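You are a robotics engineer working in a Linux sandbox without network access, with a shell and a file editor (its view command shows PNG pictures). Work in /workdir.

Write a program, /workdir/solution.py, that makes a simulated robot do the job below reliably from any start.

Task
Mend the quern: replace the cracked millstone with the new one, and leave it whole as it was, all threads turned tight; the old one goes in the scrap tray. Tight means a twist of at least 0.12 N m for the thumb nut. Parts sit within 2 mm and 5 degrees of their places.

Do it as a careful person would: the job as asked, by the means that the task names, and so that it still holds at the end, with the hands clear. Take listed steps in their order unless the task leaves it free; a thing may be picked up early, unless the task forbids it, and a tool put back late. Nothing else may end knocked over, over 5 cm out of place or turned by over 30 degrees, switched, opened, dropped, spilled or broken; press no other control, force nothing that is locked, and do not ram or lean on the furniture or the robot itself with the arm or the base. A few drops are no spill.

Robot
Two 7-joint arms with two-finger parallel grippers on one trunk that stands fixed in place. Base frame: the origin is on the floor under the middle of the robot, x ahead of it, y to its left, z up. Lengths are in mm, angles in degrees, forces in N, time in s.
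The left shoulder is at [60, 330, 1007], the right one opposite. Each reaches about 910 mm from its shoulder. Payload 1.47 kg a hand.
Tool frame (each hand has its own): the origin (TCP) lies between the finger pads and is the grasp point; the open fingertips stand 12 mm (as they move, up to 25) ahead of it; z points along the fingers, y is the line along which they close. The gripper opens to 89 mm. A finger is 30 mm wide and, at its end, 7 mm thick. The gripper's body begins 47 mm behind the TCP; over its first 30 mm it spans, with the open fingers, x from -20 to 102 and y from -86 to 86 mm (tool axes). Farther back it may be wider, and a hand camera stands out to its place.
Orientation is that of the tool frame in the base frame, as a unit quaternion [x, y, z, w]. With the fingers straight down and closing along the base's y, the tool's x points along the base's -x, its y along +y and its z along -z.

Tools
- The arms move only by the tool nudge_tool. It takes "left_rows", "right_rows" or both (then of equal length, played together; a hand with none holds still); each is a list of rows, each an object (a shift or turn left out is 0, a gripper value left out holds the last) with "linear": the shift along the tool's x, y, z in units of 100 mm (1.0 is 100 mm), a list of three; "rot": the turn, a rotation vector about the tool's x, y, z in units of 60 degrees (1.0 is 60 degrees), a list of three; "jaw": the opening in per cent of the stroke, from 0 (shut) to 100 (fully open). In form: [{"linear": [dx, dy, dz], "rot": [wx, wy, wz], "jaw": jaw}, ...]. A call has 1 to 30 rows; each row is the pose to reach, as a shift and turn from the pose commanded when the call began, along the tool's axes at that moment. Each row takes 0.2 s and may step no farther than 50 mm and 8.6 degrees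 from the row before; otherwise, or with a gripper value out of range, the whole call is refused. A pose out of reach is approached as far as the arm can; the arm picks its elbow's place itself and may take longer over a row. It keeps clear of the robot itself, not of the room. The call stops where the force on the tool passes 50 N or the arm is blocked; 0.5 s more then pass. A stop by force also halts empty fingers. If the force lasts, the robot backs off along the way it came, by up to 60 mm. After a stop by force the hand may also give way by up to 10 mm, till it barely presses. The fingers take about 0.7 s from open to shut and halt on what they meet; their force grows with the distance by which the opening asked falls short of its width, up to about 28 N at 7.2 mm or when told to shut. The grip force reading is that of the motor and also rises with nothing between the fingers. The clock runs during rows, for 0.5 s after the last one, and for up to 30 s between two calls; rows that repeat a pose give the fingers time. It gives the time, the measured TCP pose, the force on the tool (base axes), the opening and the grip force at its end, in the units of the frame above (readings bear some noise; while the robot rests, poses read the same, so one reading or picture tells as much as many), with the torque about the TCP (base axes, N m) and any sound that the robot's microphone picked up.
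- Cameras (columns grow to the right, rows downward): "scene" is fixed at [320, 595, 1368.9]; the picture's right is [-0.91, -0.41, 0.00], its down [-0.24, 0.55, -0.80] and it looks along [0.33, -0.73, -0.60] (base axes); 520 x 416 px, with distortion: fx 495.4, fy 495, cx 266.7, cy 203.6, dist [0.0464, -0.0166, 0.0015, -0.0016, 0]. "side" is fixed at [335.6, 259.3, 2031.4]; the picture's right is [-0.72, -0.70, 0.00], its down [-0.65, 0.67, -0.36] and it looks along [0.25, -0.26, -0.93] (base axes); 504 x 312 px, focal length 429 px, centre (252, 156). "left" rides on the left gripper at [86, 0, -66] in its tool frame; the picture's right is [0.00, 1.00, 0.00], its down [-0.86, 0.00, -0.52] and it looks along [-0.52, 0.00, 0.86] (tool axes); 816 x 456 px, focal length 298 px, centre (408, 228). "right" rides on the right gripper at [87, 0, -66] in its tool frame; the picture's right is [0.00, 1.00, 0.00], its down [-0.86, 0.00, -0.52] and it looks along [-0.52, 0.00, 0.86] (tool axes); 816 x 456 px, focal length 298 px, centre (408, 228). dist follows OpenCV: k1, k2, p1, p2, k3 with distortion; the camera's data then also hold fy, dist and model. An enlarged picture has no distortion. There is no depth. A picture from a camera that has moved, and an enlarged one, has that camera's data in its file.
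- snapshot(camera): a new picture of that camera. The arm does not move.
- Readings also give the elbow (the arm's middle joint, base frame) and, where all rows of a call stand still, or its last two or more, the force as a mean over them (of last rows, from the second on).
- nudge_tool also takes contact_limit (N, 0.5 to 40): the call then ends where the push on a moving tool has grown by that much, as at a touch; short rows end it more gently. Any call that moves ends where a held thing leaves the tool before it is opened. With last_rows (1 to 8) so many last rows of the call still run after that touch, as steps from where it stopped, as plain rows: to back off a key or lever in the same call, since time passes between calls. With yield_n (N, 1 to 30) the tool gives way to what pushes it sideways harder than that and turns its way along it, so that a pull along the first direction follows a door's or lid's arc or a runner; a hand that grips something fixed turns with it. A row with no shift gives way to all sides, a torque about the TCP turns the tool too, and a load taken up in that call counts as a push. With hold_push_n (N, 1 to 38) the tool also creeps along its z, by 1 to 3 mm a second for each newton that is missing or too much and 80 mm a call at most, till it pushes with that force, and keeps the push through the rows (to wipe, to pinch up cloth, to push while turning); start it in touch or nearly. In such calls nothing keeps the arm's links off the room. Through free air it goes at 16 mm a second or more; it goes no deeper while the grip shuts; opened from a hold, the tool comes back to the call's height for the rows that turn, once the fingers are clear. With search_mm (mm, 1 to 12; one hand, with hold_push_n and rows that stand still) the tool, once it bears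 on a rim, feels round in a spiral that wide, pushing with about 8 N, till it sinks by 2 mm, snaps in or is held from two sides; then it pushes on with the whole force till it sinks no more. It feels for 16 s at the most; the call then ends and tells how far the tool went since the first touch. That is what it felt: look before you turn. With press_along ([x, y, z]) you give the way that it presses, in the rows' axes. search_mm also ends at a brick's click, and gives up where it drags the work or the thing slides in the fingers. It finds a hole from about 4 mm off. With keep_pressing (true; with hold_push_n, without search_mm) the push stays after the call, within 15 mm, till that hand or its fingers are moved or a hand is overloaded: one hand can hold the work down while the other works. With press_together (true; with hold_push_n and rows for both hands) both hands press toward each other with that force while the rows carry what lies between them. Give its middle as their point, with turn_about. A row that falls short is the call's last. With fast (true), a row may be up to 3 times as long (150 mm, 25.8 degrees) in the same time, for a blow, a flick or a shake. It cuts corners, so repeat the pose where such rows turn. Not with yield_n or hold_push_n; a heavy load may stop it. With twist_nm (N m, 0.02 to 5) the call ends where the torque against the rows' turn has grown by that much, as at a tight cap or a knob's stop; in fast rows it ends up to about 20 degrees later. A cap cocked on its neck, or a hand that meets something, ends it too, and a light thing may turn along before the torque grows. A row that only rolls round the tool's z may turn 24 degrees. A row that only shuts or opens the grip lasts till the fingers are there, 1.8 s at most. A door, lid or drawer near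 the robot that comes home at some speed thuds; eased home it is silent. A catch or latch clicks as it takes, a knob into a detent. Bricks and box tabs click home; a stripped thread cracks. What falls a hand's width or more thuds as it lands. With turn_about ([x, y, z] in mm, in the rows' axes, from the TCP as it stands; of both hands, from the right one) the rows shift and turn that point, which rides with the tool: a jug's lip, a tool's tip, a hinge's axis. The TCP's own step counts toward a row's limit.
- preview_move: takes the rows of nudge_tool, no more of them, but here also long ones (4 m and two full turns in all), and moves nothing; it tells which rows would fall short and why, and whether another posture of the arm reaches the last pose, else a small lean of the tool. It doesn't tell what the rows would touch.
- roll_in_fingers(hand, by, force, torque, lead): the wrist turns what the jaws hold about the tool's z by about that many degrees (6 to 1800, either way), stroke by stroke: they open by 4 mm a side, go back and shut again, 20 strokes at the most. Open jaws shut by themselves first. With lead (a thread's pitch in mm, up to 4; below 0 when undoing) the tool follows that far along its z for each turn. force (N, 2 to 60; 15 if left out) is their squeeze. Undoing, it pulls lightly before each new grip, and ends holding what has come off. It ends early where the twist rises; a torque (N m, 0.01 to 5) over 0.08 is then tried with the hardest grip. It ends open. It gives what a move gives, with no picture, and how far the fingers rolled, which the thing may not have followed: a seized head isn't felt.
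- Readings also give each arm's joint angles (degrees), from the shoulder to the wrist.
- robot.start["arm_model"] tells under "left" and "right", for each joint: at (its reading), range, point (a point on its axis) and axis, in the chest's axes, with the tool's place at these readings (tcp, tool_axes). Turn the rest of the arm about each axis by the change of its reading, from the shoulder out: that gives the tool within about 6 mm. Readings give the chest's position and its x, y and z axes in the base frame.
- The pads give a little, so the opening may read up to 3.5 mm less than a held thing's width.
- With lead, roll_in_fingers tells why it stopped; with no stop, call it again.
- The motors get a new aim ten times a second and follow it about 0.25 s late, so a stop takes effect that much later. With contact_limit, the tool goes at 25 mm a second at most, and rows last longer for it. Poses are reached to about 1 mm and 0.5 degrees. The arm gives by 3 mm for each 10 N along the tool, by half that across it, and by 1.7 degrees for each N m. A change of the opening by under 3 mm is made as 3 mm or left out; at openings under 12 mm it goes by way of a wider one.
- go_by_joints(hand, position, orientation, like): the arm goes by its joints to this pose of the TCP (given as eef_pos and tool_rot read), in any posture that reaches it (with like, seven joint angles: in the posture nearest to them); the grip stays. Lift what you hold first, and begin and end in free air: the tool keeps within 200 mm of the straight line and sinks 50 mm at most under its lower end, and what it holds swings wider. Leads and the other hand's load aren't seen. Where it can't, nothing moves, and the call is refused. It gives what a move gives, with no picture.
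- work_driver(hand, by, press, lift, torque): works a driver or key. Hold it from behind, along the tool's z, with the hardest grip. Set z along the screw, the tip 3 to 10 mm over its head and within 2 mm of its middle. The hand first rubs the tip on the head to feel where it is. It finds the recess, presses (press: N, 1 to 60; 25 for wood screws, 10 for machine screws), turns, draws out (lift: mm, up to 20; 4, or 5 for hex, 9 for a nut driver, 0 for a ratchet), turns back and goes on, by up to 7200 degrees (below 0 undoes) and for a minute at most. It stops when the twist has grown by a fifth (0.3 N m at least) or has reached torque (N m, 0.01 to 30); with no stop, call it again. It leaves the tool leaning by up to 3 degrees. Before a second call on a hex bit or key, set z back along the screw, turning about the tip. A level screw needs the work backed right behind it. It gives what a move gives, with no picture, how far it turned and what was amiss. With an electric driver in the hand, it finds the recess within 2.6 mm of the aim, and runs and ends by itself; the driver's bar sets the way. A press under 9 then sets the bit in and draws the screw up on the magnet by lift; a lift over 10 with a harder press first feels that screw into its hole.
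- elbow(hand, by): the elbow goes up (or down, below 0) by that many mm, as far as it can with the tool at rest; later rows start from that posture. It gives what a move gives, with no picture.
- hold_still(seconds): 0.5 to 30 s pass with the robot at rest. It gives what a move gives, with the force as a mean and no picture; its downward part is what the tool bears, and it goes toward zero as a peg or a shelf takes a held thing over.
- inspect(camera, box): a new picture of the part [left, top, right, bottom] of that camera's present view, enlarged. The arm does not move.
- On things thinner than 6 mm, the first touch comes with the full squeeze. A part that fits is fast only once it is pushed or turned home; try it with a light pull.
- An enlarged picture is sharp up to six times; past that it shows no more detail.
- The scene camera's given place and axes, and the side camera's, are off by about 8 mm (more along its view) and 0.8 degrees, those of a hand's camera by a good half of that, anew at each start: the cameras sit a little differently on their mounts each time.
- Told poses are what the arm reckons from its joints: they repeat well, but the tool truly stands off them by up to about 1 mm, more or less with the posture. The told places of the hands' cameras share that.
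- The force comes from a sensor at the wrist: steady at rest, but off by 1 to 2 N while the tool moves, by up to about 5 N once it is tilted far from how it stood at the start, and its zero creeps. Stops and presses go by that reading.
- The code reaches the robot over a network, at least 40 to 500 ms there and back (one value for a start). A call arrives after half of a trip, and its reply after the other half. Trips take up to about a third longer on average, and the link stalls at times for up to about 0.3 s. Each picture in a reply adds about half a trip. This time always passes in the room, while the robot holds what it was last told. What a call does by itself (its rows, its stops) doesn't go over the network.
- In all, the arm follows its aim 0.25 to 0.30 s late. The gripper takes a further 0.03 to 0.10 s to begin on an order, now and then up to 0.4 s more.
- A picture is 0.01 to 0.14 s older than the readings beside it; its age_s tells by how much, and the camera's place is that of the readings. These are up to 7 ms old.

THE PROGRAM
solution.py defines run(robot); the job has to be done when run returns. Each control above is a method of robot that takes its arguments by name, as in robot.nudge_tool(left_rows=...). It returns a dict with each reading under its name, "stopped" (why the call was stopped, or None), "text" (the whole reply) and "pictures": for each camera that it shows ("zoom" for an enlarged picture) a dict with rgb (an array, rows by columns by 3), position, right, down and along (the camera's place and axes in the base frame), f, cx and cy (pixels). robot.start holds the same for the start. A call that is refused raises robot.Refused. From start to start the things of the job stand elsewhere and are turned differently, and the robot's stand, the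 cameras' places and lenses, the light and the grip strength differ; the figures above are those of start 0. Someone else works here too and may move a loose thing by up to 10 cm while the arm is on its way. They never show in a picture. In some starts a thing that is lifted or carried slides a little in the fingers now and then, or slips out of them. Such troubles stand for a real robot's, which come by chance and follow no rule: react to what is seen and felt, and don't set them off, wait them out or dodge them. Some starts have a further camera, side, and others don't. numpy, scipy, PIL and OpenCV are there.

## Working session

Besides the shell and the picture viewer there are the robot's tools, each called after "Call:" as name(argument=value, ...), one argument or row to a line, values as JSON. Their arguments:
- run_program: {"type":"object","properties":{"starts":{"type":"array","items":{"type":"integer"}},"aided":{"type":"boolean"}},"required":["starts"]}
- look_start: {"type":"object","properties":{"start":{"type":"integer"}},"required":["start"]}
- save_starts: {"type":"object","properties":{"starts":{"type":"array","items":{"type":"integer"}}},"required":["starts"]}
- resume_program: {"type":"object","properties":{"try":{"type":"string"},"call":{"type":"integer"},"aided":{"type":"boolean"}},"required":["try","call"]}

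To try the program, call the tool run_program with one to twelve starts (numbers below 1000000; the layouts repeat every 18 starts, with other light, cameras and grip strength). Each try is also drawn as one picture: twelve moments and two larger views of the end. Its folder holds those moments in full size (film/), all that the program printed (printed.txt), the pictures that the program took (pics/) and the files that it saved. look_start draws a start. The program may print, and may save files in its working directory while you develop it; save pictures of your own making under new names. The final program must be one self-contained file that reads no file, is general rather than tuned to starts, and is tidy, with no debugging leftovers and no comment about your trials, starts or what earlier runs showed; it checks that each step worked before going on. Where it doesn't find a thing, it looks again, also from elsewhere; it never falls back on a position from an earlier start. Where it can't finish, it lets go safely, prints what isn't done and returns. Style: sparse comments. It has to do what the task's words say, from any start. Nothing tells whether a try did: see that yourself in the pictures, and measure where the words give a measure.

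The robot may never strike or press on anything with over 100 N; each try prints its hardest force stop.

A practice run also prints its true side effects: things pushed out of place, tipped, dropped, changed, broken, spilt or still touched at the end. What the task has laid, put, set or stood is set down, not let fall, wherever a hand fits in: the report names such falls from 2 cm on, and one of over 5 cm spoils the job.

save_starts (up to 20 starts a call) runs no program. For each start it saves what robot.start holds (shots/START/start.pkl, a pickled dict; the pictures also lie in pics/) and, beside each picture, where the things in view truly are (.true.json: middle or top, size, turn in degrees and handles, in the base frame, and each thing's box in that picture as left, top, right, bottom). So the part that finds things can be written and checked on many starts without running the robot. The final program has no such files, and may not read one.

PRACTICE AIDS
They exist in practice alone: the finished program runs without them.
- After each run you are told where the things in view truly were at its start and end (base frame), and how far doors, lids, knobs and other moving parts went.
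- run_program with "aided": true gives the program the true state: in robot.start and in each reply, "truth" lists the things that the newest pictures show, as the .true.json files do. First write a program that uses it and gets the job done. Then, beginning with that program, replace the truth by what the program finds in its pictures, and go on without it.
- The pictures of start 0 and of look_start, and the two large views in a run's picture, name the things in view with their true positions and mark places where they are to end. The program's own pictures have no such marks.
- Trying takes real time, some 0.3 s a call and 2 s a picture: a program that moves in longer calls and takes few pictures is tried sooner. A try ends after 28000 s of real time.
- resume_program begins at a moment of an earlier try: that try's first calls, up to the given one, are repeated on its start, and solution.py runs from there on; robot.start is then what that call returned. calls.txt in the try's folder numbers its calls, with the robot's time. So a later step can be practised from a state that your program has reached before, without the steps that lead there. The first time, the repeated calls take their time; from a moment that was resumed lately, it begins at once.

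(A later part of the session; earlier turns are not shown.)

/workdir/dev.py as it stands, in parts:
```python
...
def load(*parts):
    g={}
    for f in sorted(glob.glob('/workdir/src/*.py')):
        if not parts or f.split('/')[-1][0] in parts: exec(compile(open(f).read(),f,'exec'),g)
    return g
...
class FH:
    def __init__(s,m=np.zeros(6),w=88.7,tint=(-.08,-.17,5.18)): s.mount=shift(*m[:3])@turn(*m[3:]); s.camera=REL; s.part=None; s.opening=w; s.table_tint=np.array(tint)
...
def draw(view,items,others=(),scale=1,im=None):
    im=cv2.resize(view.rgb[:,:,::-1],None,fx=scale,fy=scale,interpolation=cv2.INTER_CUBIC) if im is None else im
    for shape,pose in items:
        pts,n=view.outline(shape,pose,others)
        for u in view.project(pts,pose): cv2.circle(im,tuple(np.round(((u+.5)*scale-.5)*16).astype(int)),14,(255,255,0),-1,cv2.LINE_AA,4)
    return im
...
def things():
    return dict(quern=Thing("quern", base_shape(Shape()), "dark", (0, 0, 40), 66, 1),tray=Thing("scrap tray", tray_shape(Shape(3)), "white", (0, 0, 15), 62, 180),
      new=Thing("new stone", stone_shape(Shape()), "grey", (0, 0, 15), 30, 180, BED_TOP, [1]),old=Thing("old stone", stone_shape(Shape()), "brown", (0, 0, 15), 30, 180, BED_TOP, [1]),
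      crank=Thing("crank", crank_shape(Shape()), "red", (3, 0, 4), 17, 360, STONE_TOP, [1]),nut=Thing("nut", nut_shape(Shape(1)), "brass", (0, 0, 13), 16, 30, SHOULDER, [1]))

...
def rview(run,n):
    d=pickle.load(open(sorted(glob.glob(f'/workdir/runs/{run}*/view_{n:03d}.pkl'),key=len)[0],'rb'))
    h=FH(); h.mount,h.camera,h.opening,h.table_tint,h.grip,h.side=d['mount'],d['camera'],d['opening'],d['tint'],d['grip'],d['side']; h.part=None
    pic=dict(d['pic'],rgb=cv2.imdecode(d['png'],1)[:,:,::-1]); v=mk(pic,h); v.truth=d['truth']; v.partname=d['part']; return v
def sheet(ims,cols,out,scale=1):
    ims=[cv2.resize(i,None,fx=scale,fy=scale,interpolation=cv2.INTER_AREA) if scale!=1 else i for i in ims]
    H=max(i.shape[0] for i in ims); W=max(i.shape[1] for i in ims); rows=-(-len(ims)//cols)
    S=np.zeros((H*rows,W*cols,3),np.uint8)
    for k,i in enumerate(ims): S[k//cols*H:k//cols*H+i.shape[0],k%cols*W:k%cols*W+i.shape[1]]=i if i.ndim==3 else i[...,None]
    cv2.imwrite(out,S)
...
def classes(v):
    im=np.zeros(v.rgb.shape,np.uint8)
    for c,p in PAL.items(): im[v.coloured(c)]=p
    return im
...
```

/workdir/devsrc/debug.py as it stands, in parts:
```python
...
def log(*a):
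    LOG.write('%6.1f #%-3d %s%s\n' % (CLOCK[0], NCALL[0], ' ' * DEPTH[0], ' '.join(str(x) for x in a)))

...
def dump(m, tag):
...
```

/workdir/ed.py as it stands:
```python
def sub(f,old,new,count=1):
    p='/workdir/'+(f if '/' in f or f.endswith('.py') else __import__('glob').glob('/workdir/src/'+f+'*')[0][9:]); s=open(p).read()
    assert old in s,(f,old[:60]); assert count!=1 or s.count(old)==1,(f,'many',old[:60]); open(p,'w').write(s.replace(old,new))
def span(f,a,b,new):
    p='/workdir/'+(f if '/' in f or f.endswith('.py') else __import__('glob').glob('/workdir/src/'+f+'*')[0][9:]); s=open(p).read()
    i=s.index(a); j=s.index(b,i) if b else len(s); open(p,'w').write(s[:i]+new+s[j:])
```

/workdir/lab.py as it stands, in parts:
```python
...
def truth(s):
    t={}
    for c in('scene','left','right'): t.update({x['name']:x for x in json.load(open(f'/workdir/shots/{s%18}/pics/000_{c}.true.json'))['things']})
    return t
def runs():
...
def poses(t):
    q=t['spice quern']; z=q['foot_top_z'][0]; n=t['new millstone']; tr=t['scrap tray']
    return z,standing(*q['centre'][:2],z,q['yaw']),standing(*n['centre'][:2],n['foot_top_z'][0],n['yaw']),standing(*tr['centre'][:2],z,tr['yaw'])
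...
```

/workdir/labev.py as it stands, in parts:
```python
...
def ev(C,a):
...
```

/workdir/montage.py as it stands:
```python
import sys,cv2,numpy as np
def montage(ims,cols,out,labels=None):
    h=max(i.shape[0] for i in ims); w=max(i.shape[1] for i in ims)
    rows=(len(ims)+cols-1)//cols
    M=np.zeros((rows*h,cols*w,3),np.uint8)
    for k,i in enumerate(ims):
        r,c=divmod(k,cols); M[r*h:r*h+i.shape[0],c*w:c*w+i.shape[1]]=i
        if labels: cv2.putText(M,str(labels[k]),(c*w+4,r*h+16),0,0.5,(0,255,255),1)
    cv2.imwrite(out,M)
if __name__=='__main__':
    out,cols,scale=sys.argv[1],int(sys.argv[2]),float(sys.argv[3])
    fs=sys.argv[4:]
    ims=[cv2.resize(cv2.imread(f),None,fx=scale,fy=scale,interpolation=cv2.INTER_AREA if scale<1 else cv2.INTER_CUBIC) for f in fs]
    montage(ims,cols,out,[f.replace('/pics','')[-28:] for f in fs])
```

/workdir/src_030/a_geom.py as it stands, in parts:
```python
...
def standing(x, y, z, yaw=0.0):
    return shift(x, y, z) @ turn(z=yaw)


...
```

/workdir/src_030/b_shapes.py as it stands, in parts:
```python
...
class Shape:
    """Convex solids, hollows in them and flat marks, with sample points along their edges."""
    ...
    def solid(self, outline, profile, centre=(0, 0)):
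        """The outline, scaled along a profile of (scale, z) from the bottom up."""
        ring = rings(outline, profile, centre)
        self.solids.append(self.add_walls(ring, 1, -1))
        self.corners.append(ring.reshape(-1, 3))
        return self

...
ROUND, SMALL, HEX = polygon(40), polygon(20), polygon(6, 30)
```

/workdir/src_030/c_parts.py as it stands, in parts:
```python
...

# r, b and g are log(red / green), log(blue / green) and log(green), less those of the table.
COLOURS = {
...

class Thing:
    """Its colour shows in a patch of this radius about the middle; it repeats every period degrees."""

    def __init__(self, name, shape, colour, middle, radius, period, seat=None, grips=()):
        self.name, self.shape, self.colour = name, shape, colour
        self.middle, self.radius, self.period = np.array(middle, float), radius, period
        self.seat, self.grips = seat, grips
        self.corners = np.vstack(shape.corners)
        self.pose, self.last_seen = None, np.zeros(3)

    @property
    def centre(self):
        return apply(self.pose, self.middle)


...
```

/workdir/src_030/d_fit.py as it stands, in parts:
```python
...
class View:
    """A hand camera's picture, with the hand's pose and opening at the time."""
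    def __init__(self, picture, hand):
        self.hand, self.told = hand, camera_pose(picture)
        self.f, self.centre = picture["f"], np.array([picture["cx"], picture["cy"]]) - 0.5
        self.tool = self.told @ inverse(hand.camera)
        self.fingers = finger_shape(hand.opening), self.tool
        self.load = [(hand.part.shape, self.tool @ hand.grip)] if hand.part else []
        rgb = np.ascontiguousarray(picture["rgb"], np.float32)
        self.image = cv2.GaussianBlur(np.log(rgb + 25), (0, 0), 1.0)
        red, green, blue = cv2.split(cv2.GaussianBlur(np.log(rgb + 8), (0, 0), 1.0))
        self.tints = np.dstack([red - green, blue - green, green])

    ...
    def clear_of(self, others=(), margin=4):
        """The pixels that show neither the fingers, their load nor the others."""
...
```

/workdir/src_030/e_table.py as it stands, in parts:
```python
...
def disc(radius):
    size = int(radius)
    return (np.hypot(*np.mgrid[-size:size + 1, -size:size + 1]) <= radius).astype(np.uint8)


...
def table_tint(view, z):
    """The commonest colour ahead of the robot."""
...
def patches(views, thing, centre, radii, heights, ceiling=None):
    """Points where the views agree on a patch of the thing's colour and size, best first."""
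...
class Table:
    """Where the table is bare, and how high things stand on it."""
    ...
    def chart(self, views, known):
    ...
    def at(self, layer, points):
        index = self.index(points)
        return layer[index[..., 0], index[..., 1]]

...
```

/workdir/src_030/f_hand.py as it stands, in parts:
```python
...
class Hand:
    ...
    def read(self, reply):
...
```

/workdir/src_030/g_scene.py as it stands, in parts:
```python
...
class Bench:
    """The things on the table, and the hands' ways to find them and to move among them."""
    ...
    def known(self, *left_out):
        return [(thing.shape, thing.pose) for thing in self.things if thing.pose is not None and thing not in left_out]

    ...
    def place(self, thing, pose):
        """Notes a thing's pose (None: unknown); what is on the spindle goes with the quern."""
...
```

View /workdir/v/a.png

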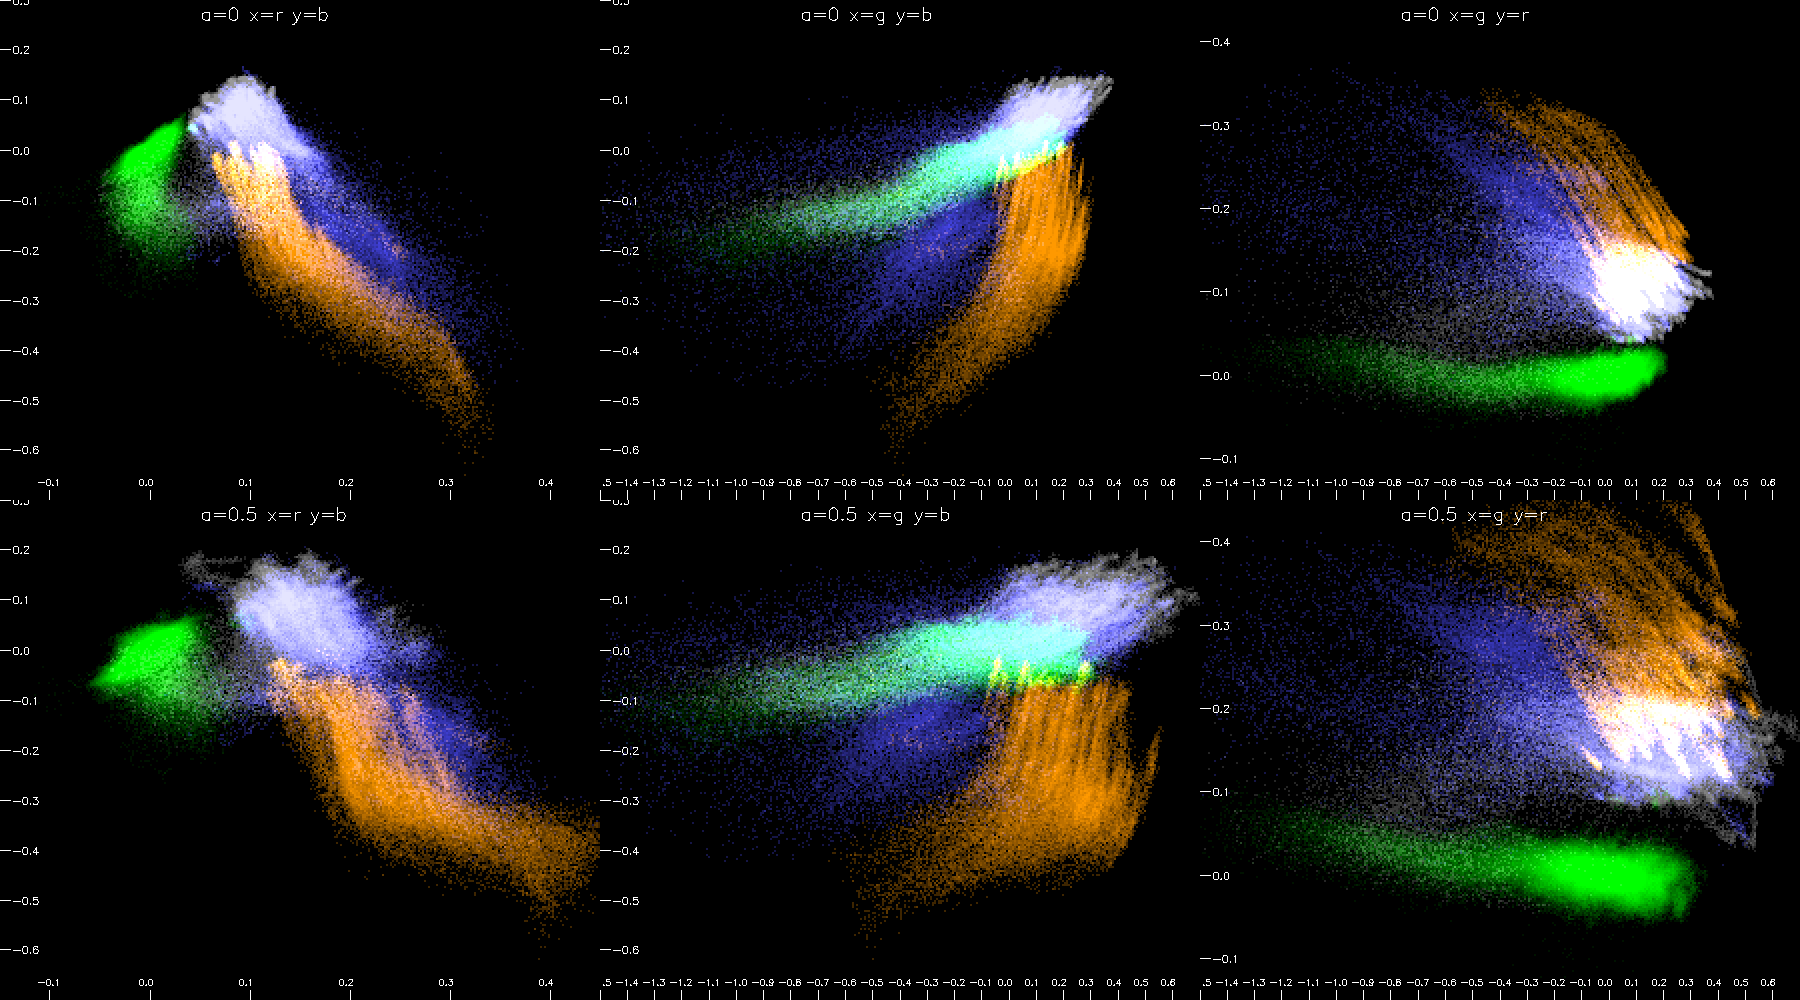

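```bash
cd /workdir; cat ed.py; python3 - <<'E'
from labev import *
NEW={
    "table": lambda r, b, g: (r < 0.07) & (abs(b + 0.08) < 0.18) & (g > -1.8),
    "board": lambda r, b, g: (abs(r - 0.3) < 0.2) & (b < np.minimum(g / 2 - 0.09, -0.04)) & (b > -0.8),
    "grey": lambda r, b, g: (r < 0.34) & (np.maximum(r, b) > 0.08) & (b > np.minimum(g / 2 - 0.09, -0.04)) & (g > -1),
    "white": lambda r, b, g: (r < 0.26) & (np.maximum(r, b) > 0.08) & (b > -0.02) & (g > -0.35)}
ev(NEW,.5)
# how the other classes move with the new transform
h=lambda v,a:np.log(v+8)+a*(v/255)**4
def t(c,ref,a):
    X=h(np.array(c,float),a)-h(np.array(ref,float),a); return np.round([X[0]-X[1],X[2]-X[1],X[1]],2)
for ref in([141,157,134],[165,178,150],[215,220,196]):
    print(ref,[ (t(c,ref,0),t(c,ref,.5)) for c in([60,50,40],[150,105,55],[210,170,40])])
E
```

```text
def sub(f,old,new,count=1):
    p='/workdir/'+(f if '/' in f or f.endswith('.py') else __import__('glob').glob('/workdir/src/'+f+'*')[0][9:]); s=open(p).read()
    assert old in s,(f,old[:60]); assert count!=1 or s.count(old)==1,(f,'many',old[:60]); open(p,'w').write(s.replace(old,new))
def span(f,a,b,new):
    p='/workdir/'+(f if '/' in f or f.endswith('.py') else __import__('glob').glob('/workdir/src/'+f+'*')[0][9:]); s=open(p).read()
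    i=s.index(a); j=s.index(b,i) if b else len(s); open(p,'w').write(s[:i]+new+s[j:])
table  | table 0.94 0.99 1.00 1.00 1.00 | board 0.00 0.00 0.00 0.00 0.00 | grey 0.00 0.00 0.00 0.00 0.06 | white 0.00 0.00 0.00 0.00 0.06
board  | table 0.00 0.00 0.00 0.00 0.00 | board 0.01 0.94 1.00 1.00 1.00 | grey 0.00 0.00 0.00 0.04 0.98 | white 0.00 0.00 0.00 0.00 0.04
stone  | table 0.00 0.00 0.00 0.01 0.05 | board 0.00 0.00 0.02 0.19 0.67 | grey 0.32 0.79 0.94 0.99 1.00 | white 0.00 0.14 0.58 0.90 0.93
tray   | table 0.00 0.00 0.02 0.13 0.28 | board 0.00 0.00 0.00 0.00 0.24 | grey 0.63 0.84 0.97 0.99 1.00 | white 0.42 0.67 0.90 0.95 0.97
[141, 157, 134] [(array([ 0.26, -0.04, -1.05]), array([ 0.29, -0.01, -1.12])), (array([ 0.44, -0.43, -0.38]), array([ 0.51, -0.41, -0.44])), (array([ 0.3 , -1.16,  0.08]), array([ 0.46, -1.23,  0.1 ]))]
[165, 178, 150] [(array([ 0.23, -0.03, -1.17]), array([ 0.26,  0.03, -1.28])), (array([ 0.41, -0.42, -0.5 ]), array([ 0.48, -0.38, -0.6 ])), (array([ 0.28, -1.15, -0.04]), array([ 0.44, -1.19, -0.06]))]
[215, 220, 196] [(array([ 0.18, -0.08, -1.37]), array([ 0.21,  0.02, -1.65])), (array([ 0.36, -0.47, -0.7 ]), array([ 0.43, -0.38, -0.96])), (array([ 0.22, -1.2 , -0.25]), array([ 0.38, -1.2 , -0.43]))]
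```

```bash
cd /workdir; grep -m12 -n "confirm\|set_down\|release" runs/030_start305/log.txt | cut -c1-220; cat devsrc/debug.py | head -90
```

```text
126: 148.0 #52      confirm(view20, quern)
128: 148.0 #52       confirm -> None (659.4 -3.0 738.9 y-105.0 t0.0) 
129: 148.0 #52      confirm(view20, thumb nut)
131: 148.0 #52       confirm -> None (659.5 -2.9 838.1 y-104.3 t0.2) 
146: 230.9 #59      confirm(view21, quern)
148: 230.9 #59       confirm -> None (659.5 -3.2 738.9 y-105.0 t0.0) 
149: 230.9 #59      confirm(view21, thumb nut)
151: 230.9 #59       confirm -> None (659.6 -3.2 841.1 y-101.5 t0.3) 
166: 305.8 #66      confirm(view22, quern)
168: 305.8 #66       confirm -> None (659.4 -3.2 738.9 y-105.0 t0.0) 
169: 305.8 #66      confirm(view22, thumb nut)
171: 305.8 #66       confirm -> None (659.5 -3.2 843.9 y-101.6 t0.3) 


# ---------------------------------------------------------------- DEV ONLY
import pickle, time, traceback, copy
LOG = open("log.txt", "w", buffering=1)
LAST = {}
DEPTH, CLOCK, TRUTH, NPIC, NCALL = [0], [0.0], {}, [0], [0]

def ps(T):
    return '(%.1f %.1f %.1f y%.1f t%.1f)' % (*T[:3, 3], yaw_of(T), tilt_of(T)) if T is not None else 'None'

def show(x):
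    if isinstance(x, Hand): return x.side
    if isinstance(x, Thing): return x.name
    if isinstance(x, View): return 'view%d' % getattr(x, 'n', -1)
    if isinstance(x, Shape): return 'shape'
    if isinstance(x, np.ndarray):
        if x.shape == (4, 4): return ps(x)
        return str(x.astype(float).round(1).tolist()) if x.size < 8 else 'array%s' % (x.shape,)
    if isinstance(x, dict): return 'row'
    if isinstance(x, set): x = list(x)
    if isinstance(x, (list, tuple)): return '[' + ', '.join(show(y) for y in (x if len(x) < 3 else x[-1:])) + (' of %d' % len(x) if len(x) >= 3 else '') + ']'
    if isinstance(x, (float, np.floating)): return '%.2f' % x
    if callable(x): return getattr(x, '__name__', 'fn')
    return str(x)[:70]

def log(*a):
    LOG.write('%6.1f #%-3d %s%s\n' % (CLOCK[0], NCALL[0], ' ' * DEPTH[0], ' '.join(str(x) for x in a)))

def traced(fn, name, method, after=None, enter=True):
    def inner(*a, **k):
        args = ', '.join([show(x) for x in a[method:]] + ['%s=%s' % (n, show(x)) for n, x in k.items()])
        if enter: log(name + '(' + args + ')')
        DEPTH[0] += 1; t0 = time.process_time()
        try:
            r = fn(*a, **k)
        except Exception as e:
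            if not getattr(e, 'logged', False): log('!!', type(e).__name__, e, '' if isinstance(e, (Again, Failed)) else traceback.format_exc())
            e.logged = True
            raise
        finally:
            DEPTH[0] -= 1
        extra = after(*a, **k) if after else ''
        if not enter: log(name + '(' + args + ') ->', show(r), extra, 'cpu %.1f' % (time.process_time() - t0) if time.process_time() - t0 > 0.5 else '')
        elif r is not None or extra: log(' ' + name, '->', show(r), extra)
        return r
    return inner

def trace(cls, names, after=None, enter=True):
    for n in names.split():
        if cls is None:
            if n in globals(): globals()[n] = traced(globals()[n], n, 0, after, enter)
        elif hasattr(cls, n): setattr(cls, n, traced(getattr(cls, n), n, 0 if cls is Hand else 1, after, enter))

def dump(m, tag):
    robot = m.robot
    try:
        m.robot = None
        for h in m.hands: h.robot = None
        state = dict(poses={t.name: t.pose for t in m.things}, z=m.table.z if m.table else None, on={t.name: v for t, v in m.on_spindle.items()},
                     hands=[{k: (v.name if isinstance(v, Thing) else v) for k, v in h.__dict__.items()} for h in m.hands],
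                     extra={k: v for k, v in m.__dict__.items() if isinstance(v, (float, int, np.floating, type(None)))},
                     table={k: v for k, v in m.table.__dict__.items() if k != 'cells'} if m.table else None)
        import zlib
        open('state_%03d_%s.pkz' % (NCALL[0], tag), 'wb').write(zlib.compress(pickle.dumps(state)))
    finally:
        m.robot = robot
        for h in m.hands: h.robot = robot

def truth_of(thing):
    key = {'quern': 'spice quern', 'scrap tray': 'scrap tray', 'cracked stone': 'cracked m', 'new stone': 'new m', 'crank': 'crank', 'thumb nut': 'thumb'}[thing.name]
    return ' '.join('T[%s]' % v for k, v in TRUTH.items() if key in k)

_view_init = View.__init__
def view_init(self, picture, hand):
    _view_init(self, picture, hand)
    NPIC[0] += 1; self.n = NPIC[0]
    ok, png = cv2.imencode('.png', np.ascontiguousarray(picture['rgb'][:, :, ::-1]))
    pickle.dump(dict(pic={k: v for k, v in picture.items() if k != 'rgb'}, png=png, side=hand.side, camera=hand.camera, mount=hand.mount, opening=hand.opening,
                     tint=hand.table_tint, grip=hand.grip, part=hand.part.name if hand.part else None, truth=dict(TRUTH)), open('view_%03d.pkl' % self.n, 'wb'))
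View.__init__ = view_init

trace(Hand, 'move feel press set_jaws roll untwist', lambda h, *a, **k: 'at %s w%.1f F%s j%s' % (ps(h.pose), h.opening, np.round(LAST[h.side + '_force']).astype(int).tolist(), np.round(LAST[h.side + '_joint angles']).astype(int).tolist()), enter=False)
trace(Hand, 'look', enter=False)
trace(None, 'recognise sight_quern calibrate table_height table_tint', enter=False)
_match, _patches = match, patches
def match(views, shape, pose, *a, **k):
    r = _match(views, shape, pose, *a, **k); log('match', show(views), ps(pose), '%.2f' % r); return r
def patches(views, thing, *a, **k):
    r = _patches(views, thing, *a, **k); log('patches', thing.name, [p.round().tolist() for p in r[:4]]); return r
```

```bash
cd /workdir; cat > db.py <<'E'
from lab import *
import re
NAMES={'quern':'quern','scrap tray':'tray','cracked stone':'old','new stone':'new','crank':'crank','thumb nut':'nut'}
def confirms():
    out=[]
    for r in sorted(glob.glob('runs/0*')):
        if r[5:8]<'012' or not os.path.exists(r+'/log.txt'): continue
        L=open(r+'/log.txt').read()
        for m in re.finditer(r'confirm\(view(\d+), ([a-z ]+)\)\n.*match .*? (\d\.\d\d)\n.*confirm -> None \((\S+) (\S+) (\S+) y(\S+) t(\S+)\)',L):
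            n,name,q,x,y,z,yaw,t=m.groups()
            if float(t)<1.5 and os.path.exists(r+f'/view_{int(n):03d}.pkl'): out.append((r[5:],int(n),NAMES[name],standing(*map(float,(x,y,z,yaw))),float(q)))
    return out
if __name__=='__main__':
    C=confirms(); print(len(C)); T=things(); rng=np.random.default_rng(0); out=[]
    for k in('old','crank','nut','new','quern'):
        S=[c for c in C if c[2]==k and (k=='quern' or c[3][2,3]<760)]; print(k,len(S))
        for i in rng.permutation(len(S))[:70]:
            r,n,_,P,q=S[i]; v=rview(r,n)
            if v.partname: continue
            sh=T[k].shape
            if k=='crank': sh=Shape().solid(ROUND,[(16.6,0),(16.6,8)])
            m=cv2.erode((v.clear_of()&~v.clear_of([(sh,P)],1)).astype(np.uint8),disc(5))>0
            if k=='crank': m&=v.clear_of([(Shape().solid(ROUND,[(11,0),(11,8)]),P)])
            if k=='quern': m&=v.clear_of([(Shape().solid(ROUND,[(32,66),(32,125)]),P)])
            c=cv2.GaussianBlur(v.rgb.astype(np.float32),(0,0),1)[m]; t=v.hand.table_tint
            out.append(dict(k=k,run=r,px=c[rng.permutation(len(c))[:600]],ref=np.exp(t[2]+np.array([t[0],0,t[1]]))-8))
    pickle.dump(out,open('lab2.pkl','wb'))
E
python3 db.py; cat > labev2.py <<'E'
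import pickle,numpy as np
D=pickle.load(open('lab2.pkl','rb'))
D1=pickle.load(open('lab.pkl','rb'))
for d in D1:
    for k in('board','table'): D.append(dict(k=k,px=d[k],ref=d['ref']))
OLD={"dark": lambda r, b, g: (r > 0.05) & (abs(g + 1.45) < 0.85),
    "brown": lambda r, b, g: (abs(r - 0.44) < 0.18) & (abs(b + 0.5) < 0.24) & (abs(g + 0.75) < 0.9),
    "brass": lambda r, b, g: (abs(r - 0.5) < 0.4) & (b < -0.9),
    "red": lambda r, b, g: (r > 0.85) & (b > -0.6),
    "grey": lambda r, b, g: (abs(r - 0.17) < 0.11) & (b - g / 2 > -0.08) & (g > -0.9)}
def X(d,a):
    h=lambda v:np.log(v+8)+a*(v/255)**4
    X=h(d['px'])-h(d['ref']); return X[:,0]-X[:,1],X[:,2]-X[:,1],X[:,1]
def ev(C,a):
    for k in('quern','old','nut','crank','new','board','table'):
        s=f'{k:6s}'
        for c,f in C.items():
            s+=f' | {c} '+' '.join('%.2f'%x for x in np.quantile([f(*X(d,a)).mean() for d in D if d['k']==k and len(d['px'])>50],[0,.05,.5,.95]))
        print(s)
if __name__=='__main__':
    for a in(0,.5):
        for k in('quern','old','nut','crank','new','board'):
            print(a,k,np.quantile(np.hstack([X(d,a) for d in D if d['k']==k]),[.02,.1,.5,.9,.98],axis=1).T.round(2).tolist())
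    ev(OLD,0)
E
python3 labev2.py
```

```text
1751
old 104
crank 59
nut 67
new 73
quern 721
0 quern [[0.14, 0.17, 0.55, 0.69, 0.74], [-0.7, -0.56, -0.3, -0.03, 0.02], [-2.78, -2.53, -1.99, -1.42, -0.9]]
0 old [[0.19, 0.29, 0.5, 0.55, 0.58], [-0.65, -0.6, -0.52, -0.18, -0.07], [-2.3, -1.77, -1.23, -0.79, -0.49]]
0 nut [[0.21, 0.28, 0.48, 0.58, 0.74], [-1.54, -1.47, -1.36, -0.9, -0.65], [-2.0, -1.45, -0.74, -0.43, -0.15]]
0 crank [[0.73, 1.05, 1.35, 1.54, 1.64], [-0.25, -0.21, -0.15, -0.09, -0.06], [-2.47, -2.27, -1.94, -1.7, -1.49]]
0 new [[0.07, 0.1, 0.18, 0.26, 0.29], [-0.27, -0.22, -0.13, 0.07, 0.11], [-1.73, -0.94, -0.34, 0.13, 0.23]]
0 board [[0.08, 0.1, 0.14, 0.21, 0.29], [-0.42, -0.3, -0.17, -0.05, -0.02], [-0.2, -0.02, 0.1, 0.21, 0.26]]
0.5 quern [[0.17, 0.2, 0.58, 0.72, 0.78], [-0.64, -0.5, -0.24, 0.03, 0.08], [-2.92, -2.66, -2.12, -1.54, -1.03]]
0.5 old [[0.23, 0.33, 0.54, 0.59, 0.61], [-0.6, -0.55, -0.46, -0.13, -0.01], [-2.44, -1.91, -1.37, -0.93, -0.6]]
0.5 nut [[0.25, 0.31, 0.56, 0.64, 0.77], [-1.5, -1.43, -1.31, -0.84, -0.59], [-2.13, -1.58, -0.87, -0.52, -0.21]]
0.5 crank [[0.77, 1.08, 1.39, 1.61, 1.7], [-0.2, -0.15, -0.09, -0.03, 0.01], [-2.64, -2.41, -2.07, -1.82, -1.62]]
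0.5 new [[0.12, 0.15, 0.23, 0.3, 0.33], [-0.23, -0.18, -0.09, 0.07, 0.13], [-1.85, -1.05, -0.43, 0.21, 0.37]]
0.5 board [[0.14, 0.18, 0.23, 0.34, 0.41], [-0.44, -0.37, -0.26, -0.11, -0.07], [-0.27, -0.03, 0.18, 0.35, 0.43]]
quern  | dark 0.46 0.60 0.78 0.86 | brown 0.00 0.01 0.04 0.07 | brass 0.00 0.00 0.00 0.00 | red 0.00 0.00 0.00 0.04 | grey 0.00 0.00 0.00 0.06
old    | dark 0.78 0.90 0.94 0.98 | brown 0.51 0.68 0.77 0.84 | brass 0.00 0.00 0.00 0.00 | red 0.00 0.00 0.00 0.00 | grey 0.00 0.00 0.07 0.09
nut    | dark 0.29 0.34 0.85 0.92 | brown 0.00 0.00 0.00 0.02 | brass 0.72 0.82 0.90 0.95 | red 0.00 0.00 0.00 0.00 | grey 0.00 0.00 0.00 0.01
crank  | dark 0.71 0.77 0.92 1.00 | brown 0.00 0.00 0.00 0.00 | brass 0.00 0.00 0.00 0.00 | red 0.80 0.87 0.97 0.99 | grey 0.00 0.00 0.00 0.00
new    | dark 0.04 0.05 0.10 0.87 | brown 0.00 0.00 0.00 0.05 | brass 0.00 0.00 0.00 0.00 | red 0.00 0.00 0.00 0.00 | grey 0.49 0.56 0.83 0.95
board  | dark 0.00 0.00 0.00 0.00 | brown 0.00 0.00 0.00 0.27 | brass 0.00 0.00 0.00 0.00 | red 0.00 0.00 0.00 0.00 | grey 0.00 0.00 0.00 0.41
table  | dark 0.00 0.00 0.00 0.00 | brown 0.00 0.00 0.00 0.00 | brass 0.00 0.00 0.00 0.00 | red 0.00 0.00 0.00 0.00 | grey 0.00 0.00 0.00 0.00
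```

```bash
cd /workdir; python3 - <<'E'
from ed import *
span('c','# r, b and g are log','class Thing:','''# r, b and g are log(red / green), log(blue / green) and log(green) of the light, less those of the table.
COLOURS = {
    "table": lambda r, b, g: (r < 0.07) & (abs(b + 0.08) < 0.18) & (g > -1.8),
    "board": lambda r, b, g: (abs(r - 0.29) < 0.2) & (b < np.minimum(g / 2 - 0.09, -0.04)) & (b > -0.75),
    "grey": lambda r, b, g: (abs(np.maximum(r, b) - 0.21) < 0.13) & (b > np.minimum(g / 2 - 0.09, -0.04)) & (g > -1),
    "white": lambda r, b, g: (abs(np.maximum(r, b) - 0.17) < 0.09) & (b > -0.02) & (g > -0.35),
    "dark": lambda r, b, g: (r > 0.08) & (abs(g + 1.6) < 0.9),
    "brown": lambda r, b, g: (abs(r - 0.51) < 0.17) & (abs(b + 0.45) < 0.24) & (abs(g + 0.9) < 1),
    "brass": lambda r, b, g: (abs(r - 0.55) < 0.4) & (b < -0.85),
    "red": lambda r, b, g: (r > 0.9) & (b > -0.55),
}


''')
sub('d','''        self.image = cv2.GaussianBlur(np.log(rgb + 25), (0, 0), 1.0)
        red, green, blue = cv2.split(cv2.GaussianBlur(np.log(rgb + 8), (0, 0), 1.0))
''','''        highlights = (rgb / 255) ** 4 / 2    # undoes the camera's squeezing of them
        self.image = cv2.GaussianBlur(np.log(rgb + 25) + highlights, (0, 0), 1.0)
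        red, green, blue = cv2.split(cv2.GaussianBlur(np.log(rgb + 8) + highlights, (0, 0), 1.0))
''')
E
cat > two.py <<'E'
# old (src_030) and new (src) code side by side, with simulated changes of exposure
import glob,pickle,json,re,os,sys,numpy as np,cv2
import dev,lab
def load(d):
    g={}
    for f in sorted(glob.glob(f'/workdir/{d}/*.py')): exec(compile(open(f).read(),f,'exec'),g)
    return type('M',(),{k:staticmethod(v) if callable(v) and not isinstance(v,type) else v for k,v in g.items() if not k.startswith('__')})
OLD,NEW=load('src_030'),load('src')
RAMP=np.arange(0,330.); H=np.log(RAMP+8)+.5*(RAMP/255)**4
def expose(rgb,d): return np.clip(np.interp(H[:256]+d,H,RAMP),0,255).round().astype(np.uint8)[rgb] if d else rgb
def raw(run,n): 
    d=pickle.load(open(f'/workdir/runs/{run}/view_{n:03d}.pkl','rb')); d['rgb']=cv2.imdecode(d['png'],1)[:,:,::-1]; return d
def one(M,d,e=0):
    h=dev.FH(); h.mount,h.camera,h.opening,h.grip,h.side=d['mount'],d['camera'],d['opening'],d['grip'],d['side']
    pic=dict(d['pic'],rgb=expose(d['rgb'],e)); v=M.View(pic,h); v.rgb=np.ascontiguousarray(pic['rgb']); v.partname=d['part']; return v
TINT={}
def view(M,run,n,e=0):
    d=raw(run,n); v=one(M,d,e); key=(M,run,d['side'],e)
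    if key not in TINT:
        if os.path.exists(f'/workdir/runs/{run}/view_001.pkl') and raw(run,1)['tint'] is None or True:
            f=[x for x in(raw(run,1),raw(run,2)) if x['side']==d['side']][0]; TINT[key]=M.table_tint(one(M,f,e),740)
    v.hand.table_tint=TINT[key]; return v
def things(M):
    b=M.Bench.__new__(M.Bench); H=M.Bench.__init__.__globals__['Hand']; M.Bench.__init__.__globals__['Hand']=lambda *a:None
    M.Bench.__init__(b,None); M.Bench.__init__.__globals__['Hand']=H; return b
E
cat > bench1.py <<'E'
from two import *
part=int(sys.argv[1]); 
for s,(r,n) in list(lab.runs().items())[part::2]:
    z,Q,N,TR=lab.poses(lab.truth(s)); line=f'{r:13s}'
    g=raw(r,n)['tint'][2]
    for e in sorted({0,round((5.47-g)*1.9,2),round((4.9-g)*1.4,2)}):
      line+=f' || e{e:+.2f}'
      for M in(OLD,NEW):
        vs=[view(M,r,k,e) for k in(n-2,n-1,n)]; b=things(M); b.table=M.Table(z); b.place(b.quern,Q); b.table.chart(vs,b.known())
        res=[]
        for th,P in((b.tray,TR),(b.new,N)):
            hs=z+(np.arange(5,150,10) if th.grips else th.middle[2:])
            pts=[p for p in M.patches(vs,th,(600,0),(320,700),hs,b.ceiling) if b.table.at(b.table.top,p)]
            k=[i for i,p in enumerate(pts) if np.hypot(*(p[:2]-P[:2,3]))<th.radius*.6]; res.append(k[0] if k else 99); th.pose=P
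        b.table.chart(vs,b.known()); d=np.linalg.norm(b.table.cells[...,:2]-N[:2,3],axis=2)
        line+=f' | {res[0]:2d} {res[1]:2d} c{(b.table.clutter[d<80]>20).mean()*100:2.0f} b{b.table.bare.sum()//1000:3d}'
    print(line,flush=True)
E
python3 bench1.py 0 > b1a.txt & python3 bench1.py 1 > b1b.txt; wait; sort b1a.txt b1b.txt
```

```text
012_start1    || e-0.41 |  0 99 c 8 b 73 |  0  0 c 8 b 73 || e+0.00 |  0  0 c 8 b 73 |  0  0 c 8 b 73 || e+0.53 |  0  7 c14 b 87 |  0  0 c 8 b 73
012_start13   || e-0.43 |  0  0 c15 b 80 |  0  0 c11 b 80 || e+0.00 |  0  0 c11 b 80 |  0  0 c11 b 80 || e+0.50 |  0  0 c11 b 83 |  0  0 c11 b 80
012_start15   || e-0.24 |  0  0 c 0 b 74 |  0  0 c 0 b 75 || e+0.00 |  0  0 c 0 b 74 |  0  0 c 0 b 75 || e+0.76 |  0  4 c 0 b 76 |  0  0 c 0 b 74
012_start17   || e-0.33 | 99  2 c13 b 76 |  0  0 c13 b 77 || e+0.00 |  0  0 c13 b 76 |  0  0 c13 b 76 || e+0.64 |  0  5 c 0 b 91 |  0  0 c23 b 76
012_start2    || e-0.41 |  0  1 c 6 b 84 |  0  0 c 0 b 85 || e+0.00 |  0  0 c 0 b 85 |  0  0 c 0 b 85 || e+0.53 |  0  0 c 0 b 86 |  0  0 c 0 b 85
012_start22   || e-0.51 |  0  0 c 8 b 73 |  0  0 c 8 b 73 || e+0.00 |  0  0 c 6 b 74 |  0  0 c 8 b 73 || e+0.38 |  0 99 c 1 b 76 |  0  0 c 8 b 73
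012_start32   || e-0.50 |  0  0 c 4 b 74 |  0  0 c 4 b 75 || e+0.00 |  0  0 c 0 b 75 |  0  0 c 4 b 75 || e+0.41 |  0  5 c 0 b 82 |  0  0 c 4 b 75
012_start6    || e-0.37 |  0  1 c27 b 85 |  0  0 c 0 b 85 || e+0.00 |  0  0 c15 b 85 |  0  0 c 0 b 85 || e+0.58 |  0  2 c 0 b107 |  0  0 c 0 b 85
013_start10   || e-0.42 |  0  0 c 0 b 79 |  0  0 c 0 b 79 || e+0.00 |  0  0 c 0 b 79 |  0  0 c 0 b 79 || e+0.51 |  0  0 c 0 b 93 |  0  0 c 0 b 81
013_start11   || e-0.49 |  0  0 c 0 b 74 |  0  0 c 0 b 74 || e+0.00 |  0  0 c 0 b 74 |  0  0 c 0 b 74 || e+0.41 | 99  2 c 0 b 89 |  0  0 c13 b 74
013_start12   || e-0.41 |  0  0 c 2 b 69 |  0  0 c 0 b 70 || e+0.00 |  0  0 c 0 b 70 |  0  0 c 0 b 70 || e+0.52 |  0  0 c 0 b 75 |  0  0 c 0 b 70
013_start3    || e-0.48 |  0  0 c 0 b 72 |  0  0 c 0 b 72 || e+0.00 |  0  0 c 0 b 72 |  0  0 c 0 b 72 || e+0.44 |  0  4 c 0 b 90 |  0  0 c 0 b 72
013_start4    || e-0.48 |  0  0 c14 b 74 |  0  0 c14 b 74 || e+0.00 |  0  0 c14 b 74 |  0  0 c14 b 74 || e+0.44 |  0  6 c10 b 77 |  0  0 c14 b 74
013_start5    || e-0.71 |  0  0 c23 b 72 |  0 99 c31 b 73 || e+0.00 |  0 99 c35 b 73 |  0 99 c30 b 73 || e+0.11 |  0  0 c36 b 74 |  0 99 c30 b 73
013_start7    || e-0.34 |  0 13 c32 b 75 |  0  0 c22 b 76 || e+0.00 |  0  0 c20 b 76 |  0  0 c22 b 76 || e+0.63 | 99  6 c 4 b 83 |  0  1 c59 b 75
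013_start9    || e-0.22 |  0  0 c 2 b 74 |  0  0 c 2 b 74 || e+0.00 |  0  0 c 2 b 74 |  0  0 c 2 b 74 || e+0.79 | 99 10 c 0 b 92 |  0  0 c35 b 74
014_start201  || e-0.56 |  0  0 c 0 b 63 |  0  0 c 0 b 63 || e+0.00 |  0  0 c 0 b 64 |  0  0 c 0 b 63 || e+0.32 |  0  0 c 0 b 64 |  0  0 c 0 b 63
014_start203  || e-0.56 |  0  0 c14 b 72 |  0  0 c14 b 72 || e+0.00 |  0  0 c 5 b 73 |  0  0 c14 b 72 || e+0.32 |  0  0 c24 b 75 |  0  0 c14 b 72
014_start205  || e-0.48 |  0  0 c22 b 76 |  0  0 c21 b 76 || e+0.00 |  0  0 c21 b 76 |  0  0 c21 b 76 || e+0.43 |  0  5 c32 b 77 |  0  0 c21 b 76
014_start206  || e-0.58 |  0  0 c 0 b 70 |  0  0 c 0 b 71 || e+0.00 |  0  0 c 0 b 71 |  0  0 c 0 b 70 || e+0.29 |  0  0 c 0 b 72 |  0  0 c 0 b 70
014_start207  || e-0.47 |  0  0 c 3 b 75 |  0  0 c 3 b 75 || e+0.00 |  0  0 c 6 b 76 |  0  0 c 3 b 76 || e+0.44 |  0  0 c26 b 77 |  0  0 c 3 b 75
014_start209  || e-0.67 |  0  0 c 0 b 74 |  0  0 c 0 b 74 || e+0.00 |  0  0 c 0 b 75 |  0  0 c 0 b 74 || e+0.18 |  0  0 c 0 b 76 |  0  0 c 0 b 74
014_start214  || e-0.52 |  0  5 c 6 b 84 |  0  0 c 0 b 85 || e+0.00 |  0  0 c 0 b 85 |  0  0 c 0 b 85 || e+0.38 |  0  0 c 0 b 92 |  0  0 c 0 b 85
014_start216  || e-0.47 |  0  0 c10 b 71 |  0  0 c10 b 72 || e+0.00 |  0  0 c 9 b 73 |  0  0 c10 b 72 || e+0.44 |  0  1 c18 b 74 |  0  0 c10 b 72
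016_start218  || e-0.31 |  0  0 c 0 b 83 |  0  0 c 0 b 83 || e+0.00 |  0  0 c 0 b 83 |  0  0 c 0 b 83 || e+0.66 |  0  0 c 0 b 92 |  0  0 c 0 b 83
016_start220  || e-0.61 |  0  0 c15 b 69 |  0  0 c15 b 70 || e+0.00 |  0  0 c12 b 70 |  0  0 c15 b 70 || e+0.26 |  2  5 c 9 b 73 |  0  0 c15 b 70
016_start222  || e-0.48 |  0  0 c12 b 84 |  0  0 c 0 b 85 || e+0.00 |  0  0 c 0 b 85 |  0  0 c 0 b 85 || e+0.43 |  0  2 c 0 b101 |  0  0 c 0 b 85
016_start224  || e-0.49 |  0  0 c 6 b 71 |  0  0 c 6 b 71 || e+0.00 |  0  0 c 0 b 71 |  0  0 c 6 b 71 || e+0.42 |  0  0 c 0 b 73 |  0  0 c 6 b 71
016_start226  || e-0.27 |  0  0 c 0 b 80 |  0  0 c 0 b 81 || e+0.00 |  0  0 c 0 b 81 |  0  0 c 0 b 81 || e+0.72 | 99  5 c 0 b 90 |  0  0 c29 b 80
016_start228  || e-0.32 |  0 99 c 0 b 68 |  0 99 c 0 b 69 || e+0.00 |  0 99 c 0 b 69 |  0 99 c 0 b 69 || e+0.65 |  0 99 c 0 b 70 |  0  0 c 0 b 69
016_start234  || e-0.57 |  0  0 c26 b 74 |  0  1 c26 b 74 || e+0.00 |  0  1 c26 b 75 |  0  1 c26 b 74 || e+0.31 |  0 99 c17 b 85 |  0  1 c26 b 74
017_start217  || e-0.43 |  0  0 c 8 b 70 |  0  0 c 8 b 70 || e+0.00 |  0  0 c 8 b 70 |  0  0 c 8 b 70 || e+0.50 |  0  4 c 0 b 81 |  0  0 c 4 b 72
018_start18   || e-0.63 |  0  0 c11 b 65 |  0  0 c11 b 65 || e+0.00 |  0  0 c10 b 66 |  0  0 c11 b 65 || e+0.23 |  0  0 c 9 b 67 |  0  0 c11 b 65
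018_start19   || e-0.50 |  0 99 c 7 b 70 |  0  0 c 6 b 70 || e+0.00 |  0  0 c 6 b 71 |  0  0 c 6 b 71 || e+0.40 |  0  3 c 6 b 72 |  0  0 c 6 b 71
018_start20   || e-0.23 |  0  0 c 5 b 81 |  0  0 c 5 b 81 || e+0.00 |  0  0 c 5 b 81 |  0  0 c 5 b 81 || e+0.77 |  0  0 c 5 b101 |  0  0 c12 b 81
018_start24   || e-0.46 |  0  0 c21 b 85 |  0  0 c 0 b 85 || e+0.00 |  0  0 c 9 b 85 |  0  0 c 0 b 85 || e+0.46 |  0  0 c 0 b 92 |  0  0 c 0 b 85
018_start26   || e-0.55 |  0  0 c 0 b 74 |  0  0 c 0 b 75 || e+0.00 |  0  0 c 0 b 75 |  0  0 c 0 b 75 || e+0.33 |  0  0 c 5 b 76 |  0  0 c 0 b 75
018_start31   || e-0.32 |  0  0 c12 b 79 |  0  0 c10 b 80 || e+0.00 |  0  0 c10 b 80 |  0  0 c10 b 79 || e+0.65 |  0  0 c 8 b 81 |  0  0 c10 b 80
018_start34   || e-0.51 |  0  0 c 0 b 81 |  0  0 c 0 b 81 || e+0.00 |  0  0 c 0 b 82 |  0  0 c 0 b 81 || e+0.40 |  0  0 c 0 b 89 |  0  0 c 0 b 81
018_start50   || e-0.53 |  0  0 c 0 b 72 |  0  0 c 0 b 72 || e+0.00 |  0  0 c 0 b 72 |  0  0 c 0 b 72 || e+0.36 |  0 10 c 0 b 80 |  0  0 c18 b 73
028_start21   || e-0.47 |  0  3 c 0 b 70 |  0  0 c 0 b 70 || e+0.00 |  0  0 c 0 b 70 |  0  0 c 0 b 70 || e+0.44 |  0  5 c 3 b 71 |  0  0 c 0 b 70
028_start27   || e-0.44 |  0  0 c 2 b 75 |  0  0 c 2 b 76 || e+0.00 |  0  0 c 2 b 76 |  0  0 c 2 b 76 || e+0.48 |  0  3 c29 b 77 |  0  0 c10 b 76
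028_start40   || e-0.61 |  0  0 c16 b 71 |  0  0 c16 b 71 || e+0.00 |  0  1 c10 b 73 |  0  0 c16 b 71 || e+0.25 |  1  3 c27 b 87 |  0  0 c12 b 72
030_start300  || e-0.62 |  0 99 c 0 b 70 |  0 99 c 0 b 71 || e+0.00 |  0 99 c 0 b 71 |  0 99 c 0 b 71 || e+0.25 |  0 99 c36 b 72 |  0 99 c 9 b 71
030_start301  || e-0.40 |  0 99 c 8 b 78 |  0  0 c 4 b 79 || e+0.00 |  0  0 c 4 b 79 |  0  0 c 4 b 79 || e+0.54 |  0  4 c 1 b 80 |  0  0 c 6 b 79
030_start302  || e-0.53 |  0  0 c 0 b 76 |  0  0 c 0 b 76 || e+0.00 |  0  0 c 0 b 76 |  0  0 c 0 b 76 || e+0.37 |  0  1 c 9 b 77 |  0  0 c 0 b 76
030_start303  || e-0.20 |  0  0 c 0 b 73 |  0  0 c 0 b 74 || e+0.00 |  0  0 c 0 b 73 |  0  0 c 0 b 74 || e+0.81 | 99  6 c 0 b 95 |  0  5 c 3 b 78
030_start304  || e-0.60 |  0  0 c 3 b 85 |  0  0 c 0 b 85 || e+0.00 |  0  0 c 0 b 86 |  0  0 c 0 b 85 || e+0.27 |  0  4 c 0 b 99 |  0  0 c 0 b 85
030_start305  || e-0.56 |  0  0 c15 b 77 |  0  0 c15 b 77 || e+0.00 |  0  1 c13 b 78 |  0  0 c15 b 77 || e+0.33 | 99  6 c 0 b 90 |  0  0 c15 b 78
030_start306  || e-0.71 |  0  0 c26 b 68 |  0  0 c26 b 69 || e+0.00 |  0  5 c21 b 77 |  0  0 c26 b 69 || e+0.13 |  1  6 c10 b 81 |  0  0 c22 b 69
030_start307  || e-0.34 |  0  0 c 7 b 70 |  0  0 c 6 b 71 || e+0.00 |  0  0 c 7 b 71 |  0  0 c 6 b 71 || e+0.63 | 99  5 c 0 b 93 |  0  0 c 0 b 75
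```

```bash
cd /workdir; cat > show2.py <<'E'
from two import *
ims=[]
for r in sys.argv[1:]:
    s=int(r.split('start')[1]); n=lab.runs()[s][1]
    z,Q,N,TR=lab.poses(lab.truth(s)); M=NEW
    vs=[view(M,r,k) for k in(n-2,n-1,n)]; b=things(M); b.table=M.Table(z); b.place(b.quern,Q); b.table.chart(vs,b.known())
    pts=[p for p in M.patches(vs,b.new,(600,0),(320,700),z+np.arange(5,150,10),b.ceiling) if b.table.at(b.table.top,p)]
    print(r,N[:3,3],np.round(pts[:4]).tolist())
    for v in vs: ims.append(dev.draw(v,[(b.new.shape,N)]))
    for v in vs: ims.append(dev.classes(v))
dev.sheet(ims,3,'v/a.png',.75)
E
python3 show2.py 013_start5 030_start300; grep -n "patches new\|recognise.*new" runs/013_start5/log.txt runs/030_start300/log.txt | cut -c1-250 | head
```

```text
013_start5 [734. 315. 748.] [[712.0, 285.0, 785.0], [592.0, -232.0, 755.0], [832.0, -15.0, 765.0], [652.0, -255.0, 765.0]]
030_start300 [668. 305. 748.] [[690.0, 330.0, 755.0], [870.0, 105.0, 765.0], [848.0, -270.0, 785.0], [690.0, 608.0, 765.0]]
runs/013_start5/log.txt:103: 109.0 #41   patches new stone [[720.0, 292.0, 775.0], [585.0, -225.0, 765.0], [735.0, 165.0, 755.0], [840.0, -22.0, 755.0]]
runs/013_start5/log.txt:112: 121.4 #46    patches new stone [[735.0, 315.0, 771.0]]
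runs/013_start5/log.txt:113: 121.4 #46    recognise([view18, view19], new stone, [735.0, 315.0, 771.3], [[shape, (628.7 3.9 839.3 y-86.4 t0.0)] of 5], 740.32) -> [(735.1 314.3 748.8 y121.8 t0.4), 0.75]  cpu 3.0
runs/013_start5/log.txt:599: 741.9 #218  patches new stone [[742.0, 315.0, 755.0], [592.0, -232.0, 755.0], [810.0, -135.0, 755.0], [630.0, -165.0, 745.0]]
runs/013_start5/log.txt:607: 750.5 #222   patches new stone [[735.0, 315.0, 771.0], [668.0, 240.0, 731.0]]
runs/013_start5/log.txt:608: 750.5 #222   recognise([view61, view62], new stone, [735.0, 315.0, 771.3], [[shape, (580.6 -109.9 740.3 y-11.4 t0.0)] of 5], 740.32) -> [(735.1 314.4 748.7 y121.8 t0.2), 0.76]  cpu 3.0
runs/030_start300/log.txt:102: 117.9 #40   patches new stone [[690.0, 330.0, 755.0], [870.0, 105.0, 765.0], [690.0, 608.0, 765.0], [772.0, -240.0, 755.0]]
runs/030_start300/log.txt:111: 132.3 #45    patches new stone [[668.0, 308.0, 759.0]]
runs/030_start300/log.txt:112: 132.3 #45    recognise([view18, view19], new stone, [667.5, 307.5, 758.6], [[shape, (542.1 18.5 838.6 y-73.3 t0.0)] of 5], 739.62) -> [(667.7 304.4 747.7 y102.4 t0.2), 0.78]  cpu 4.7
```

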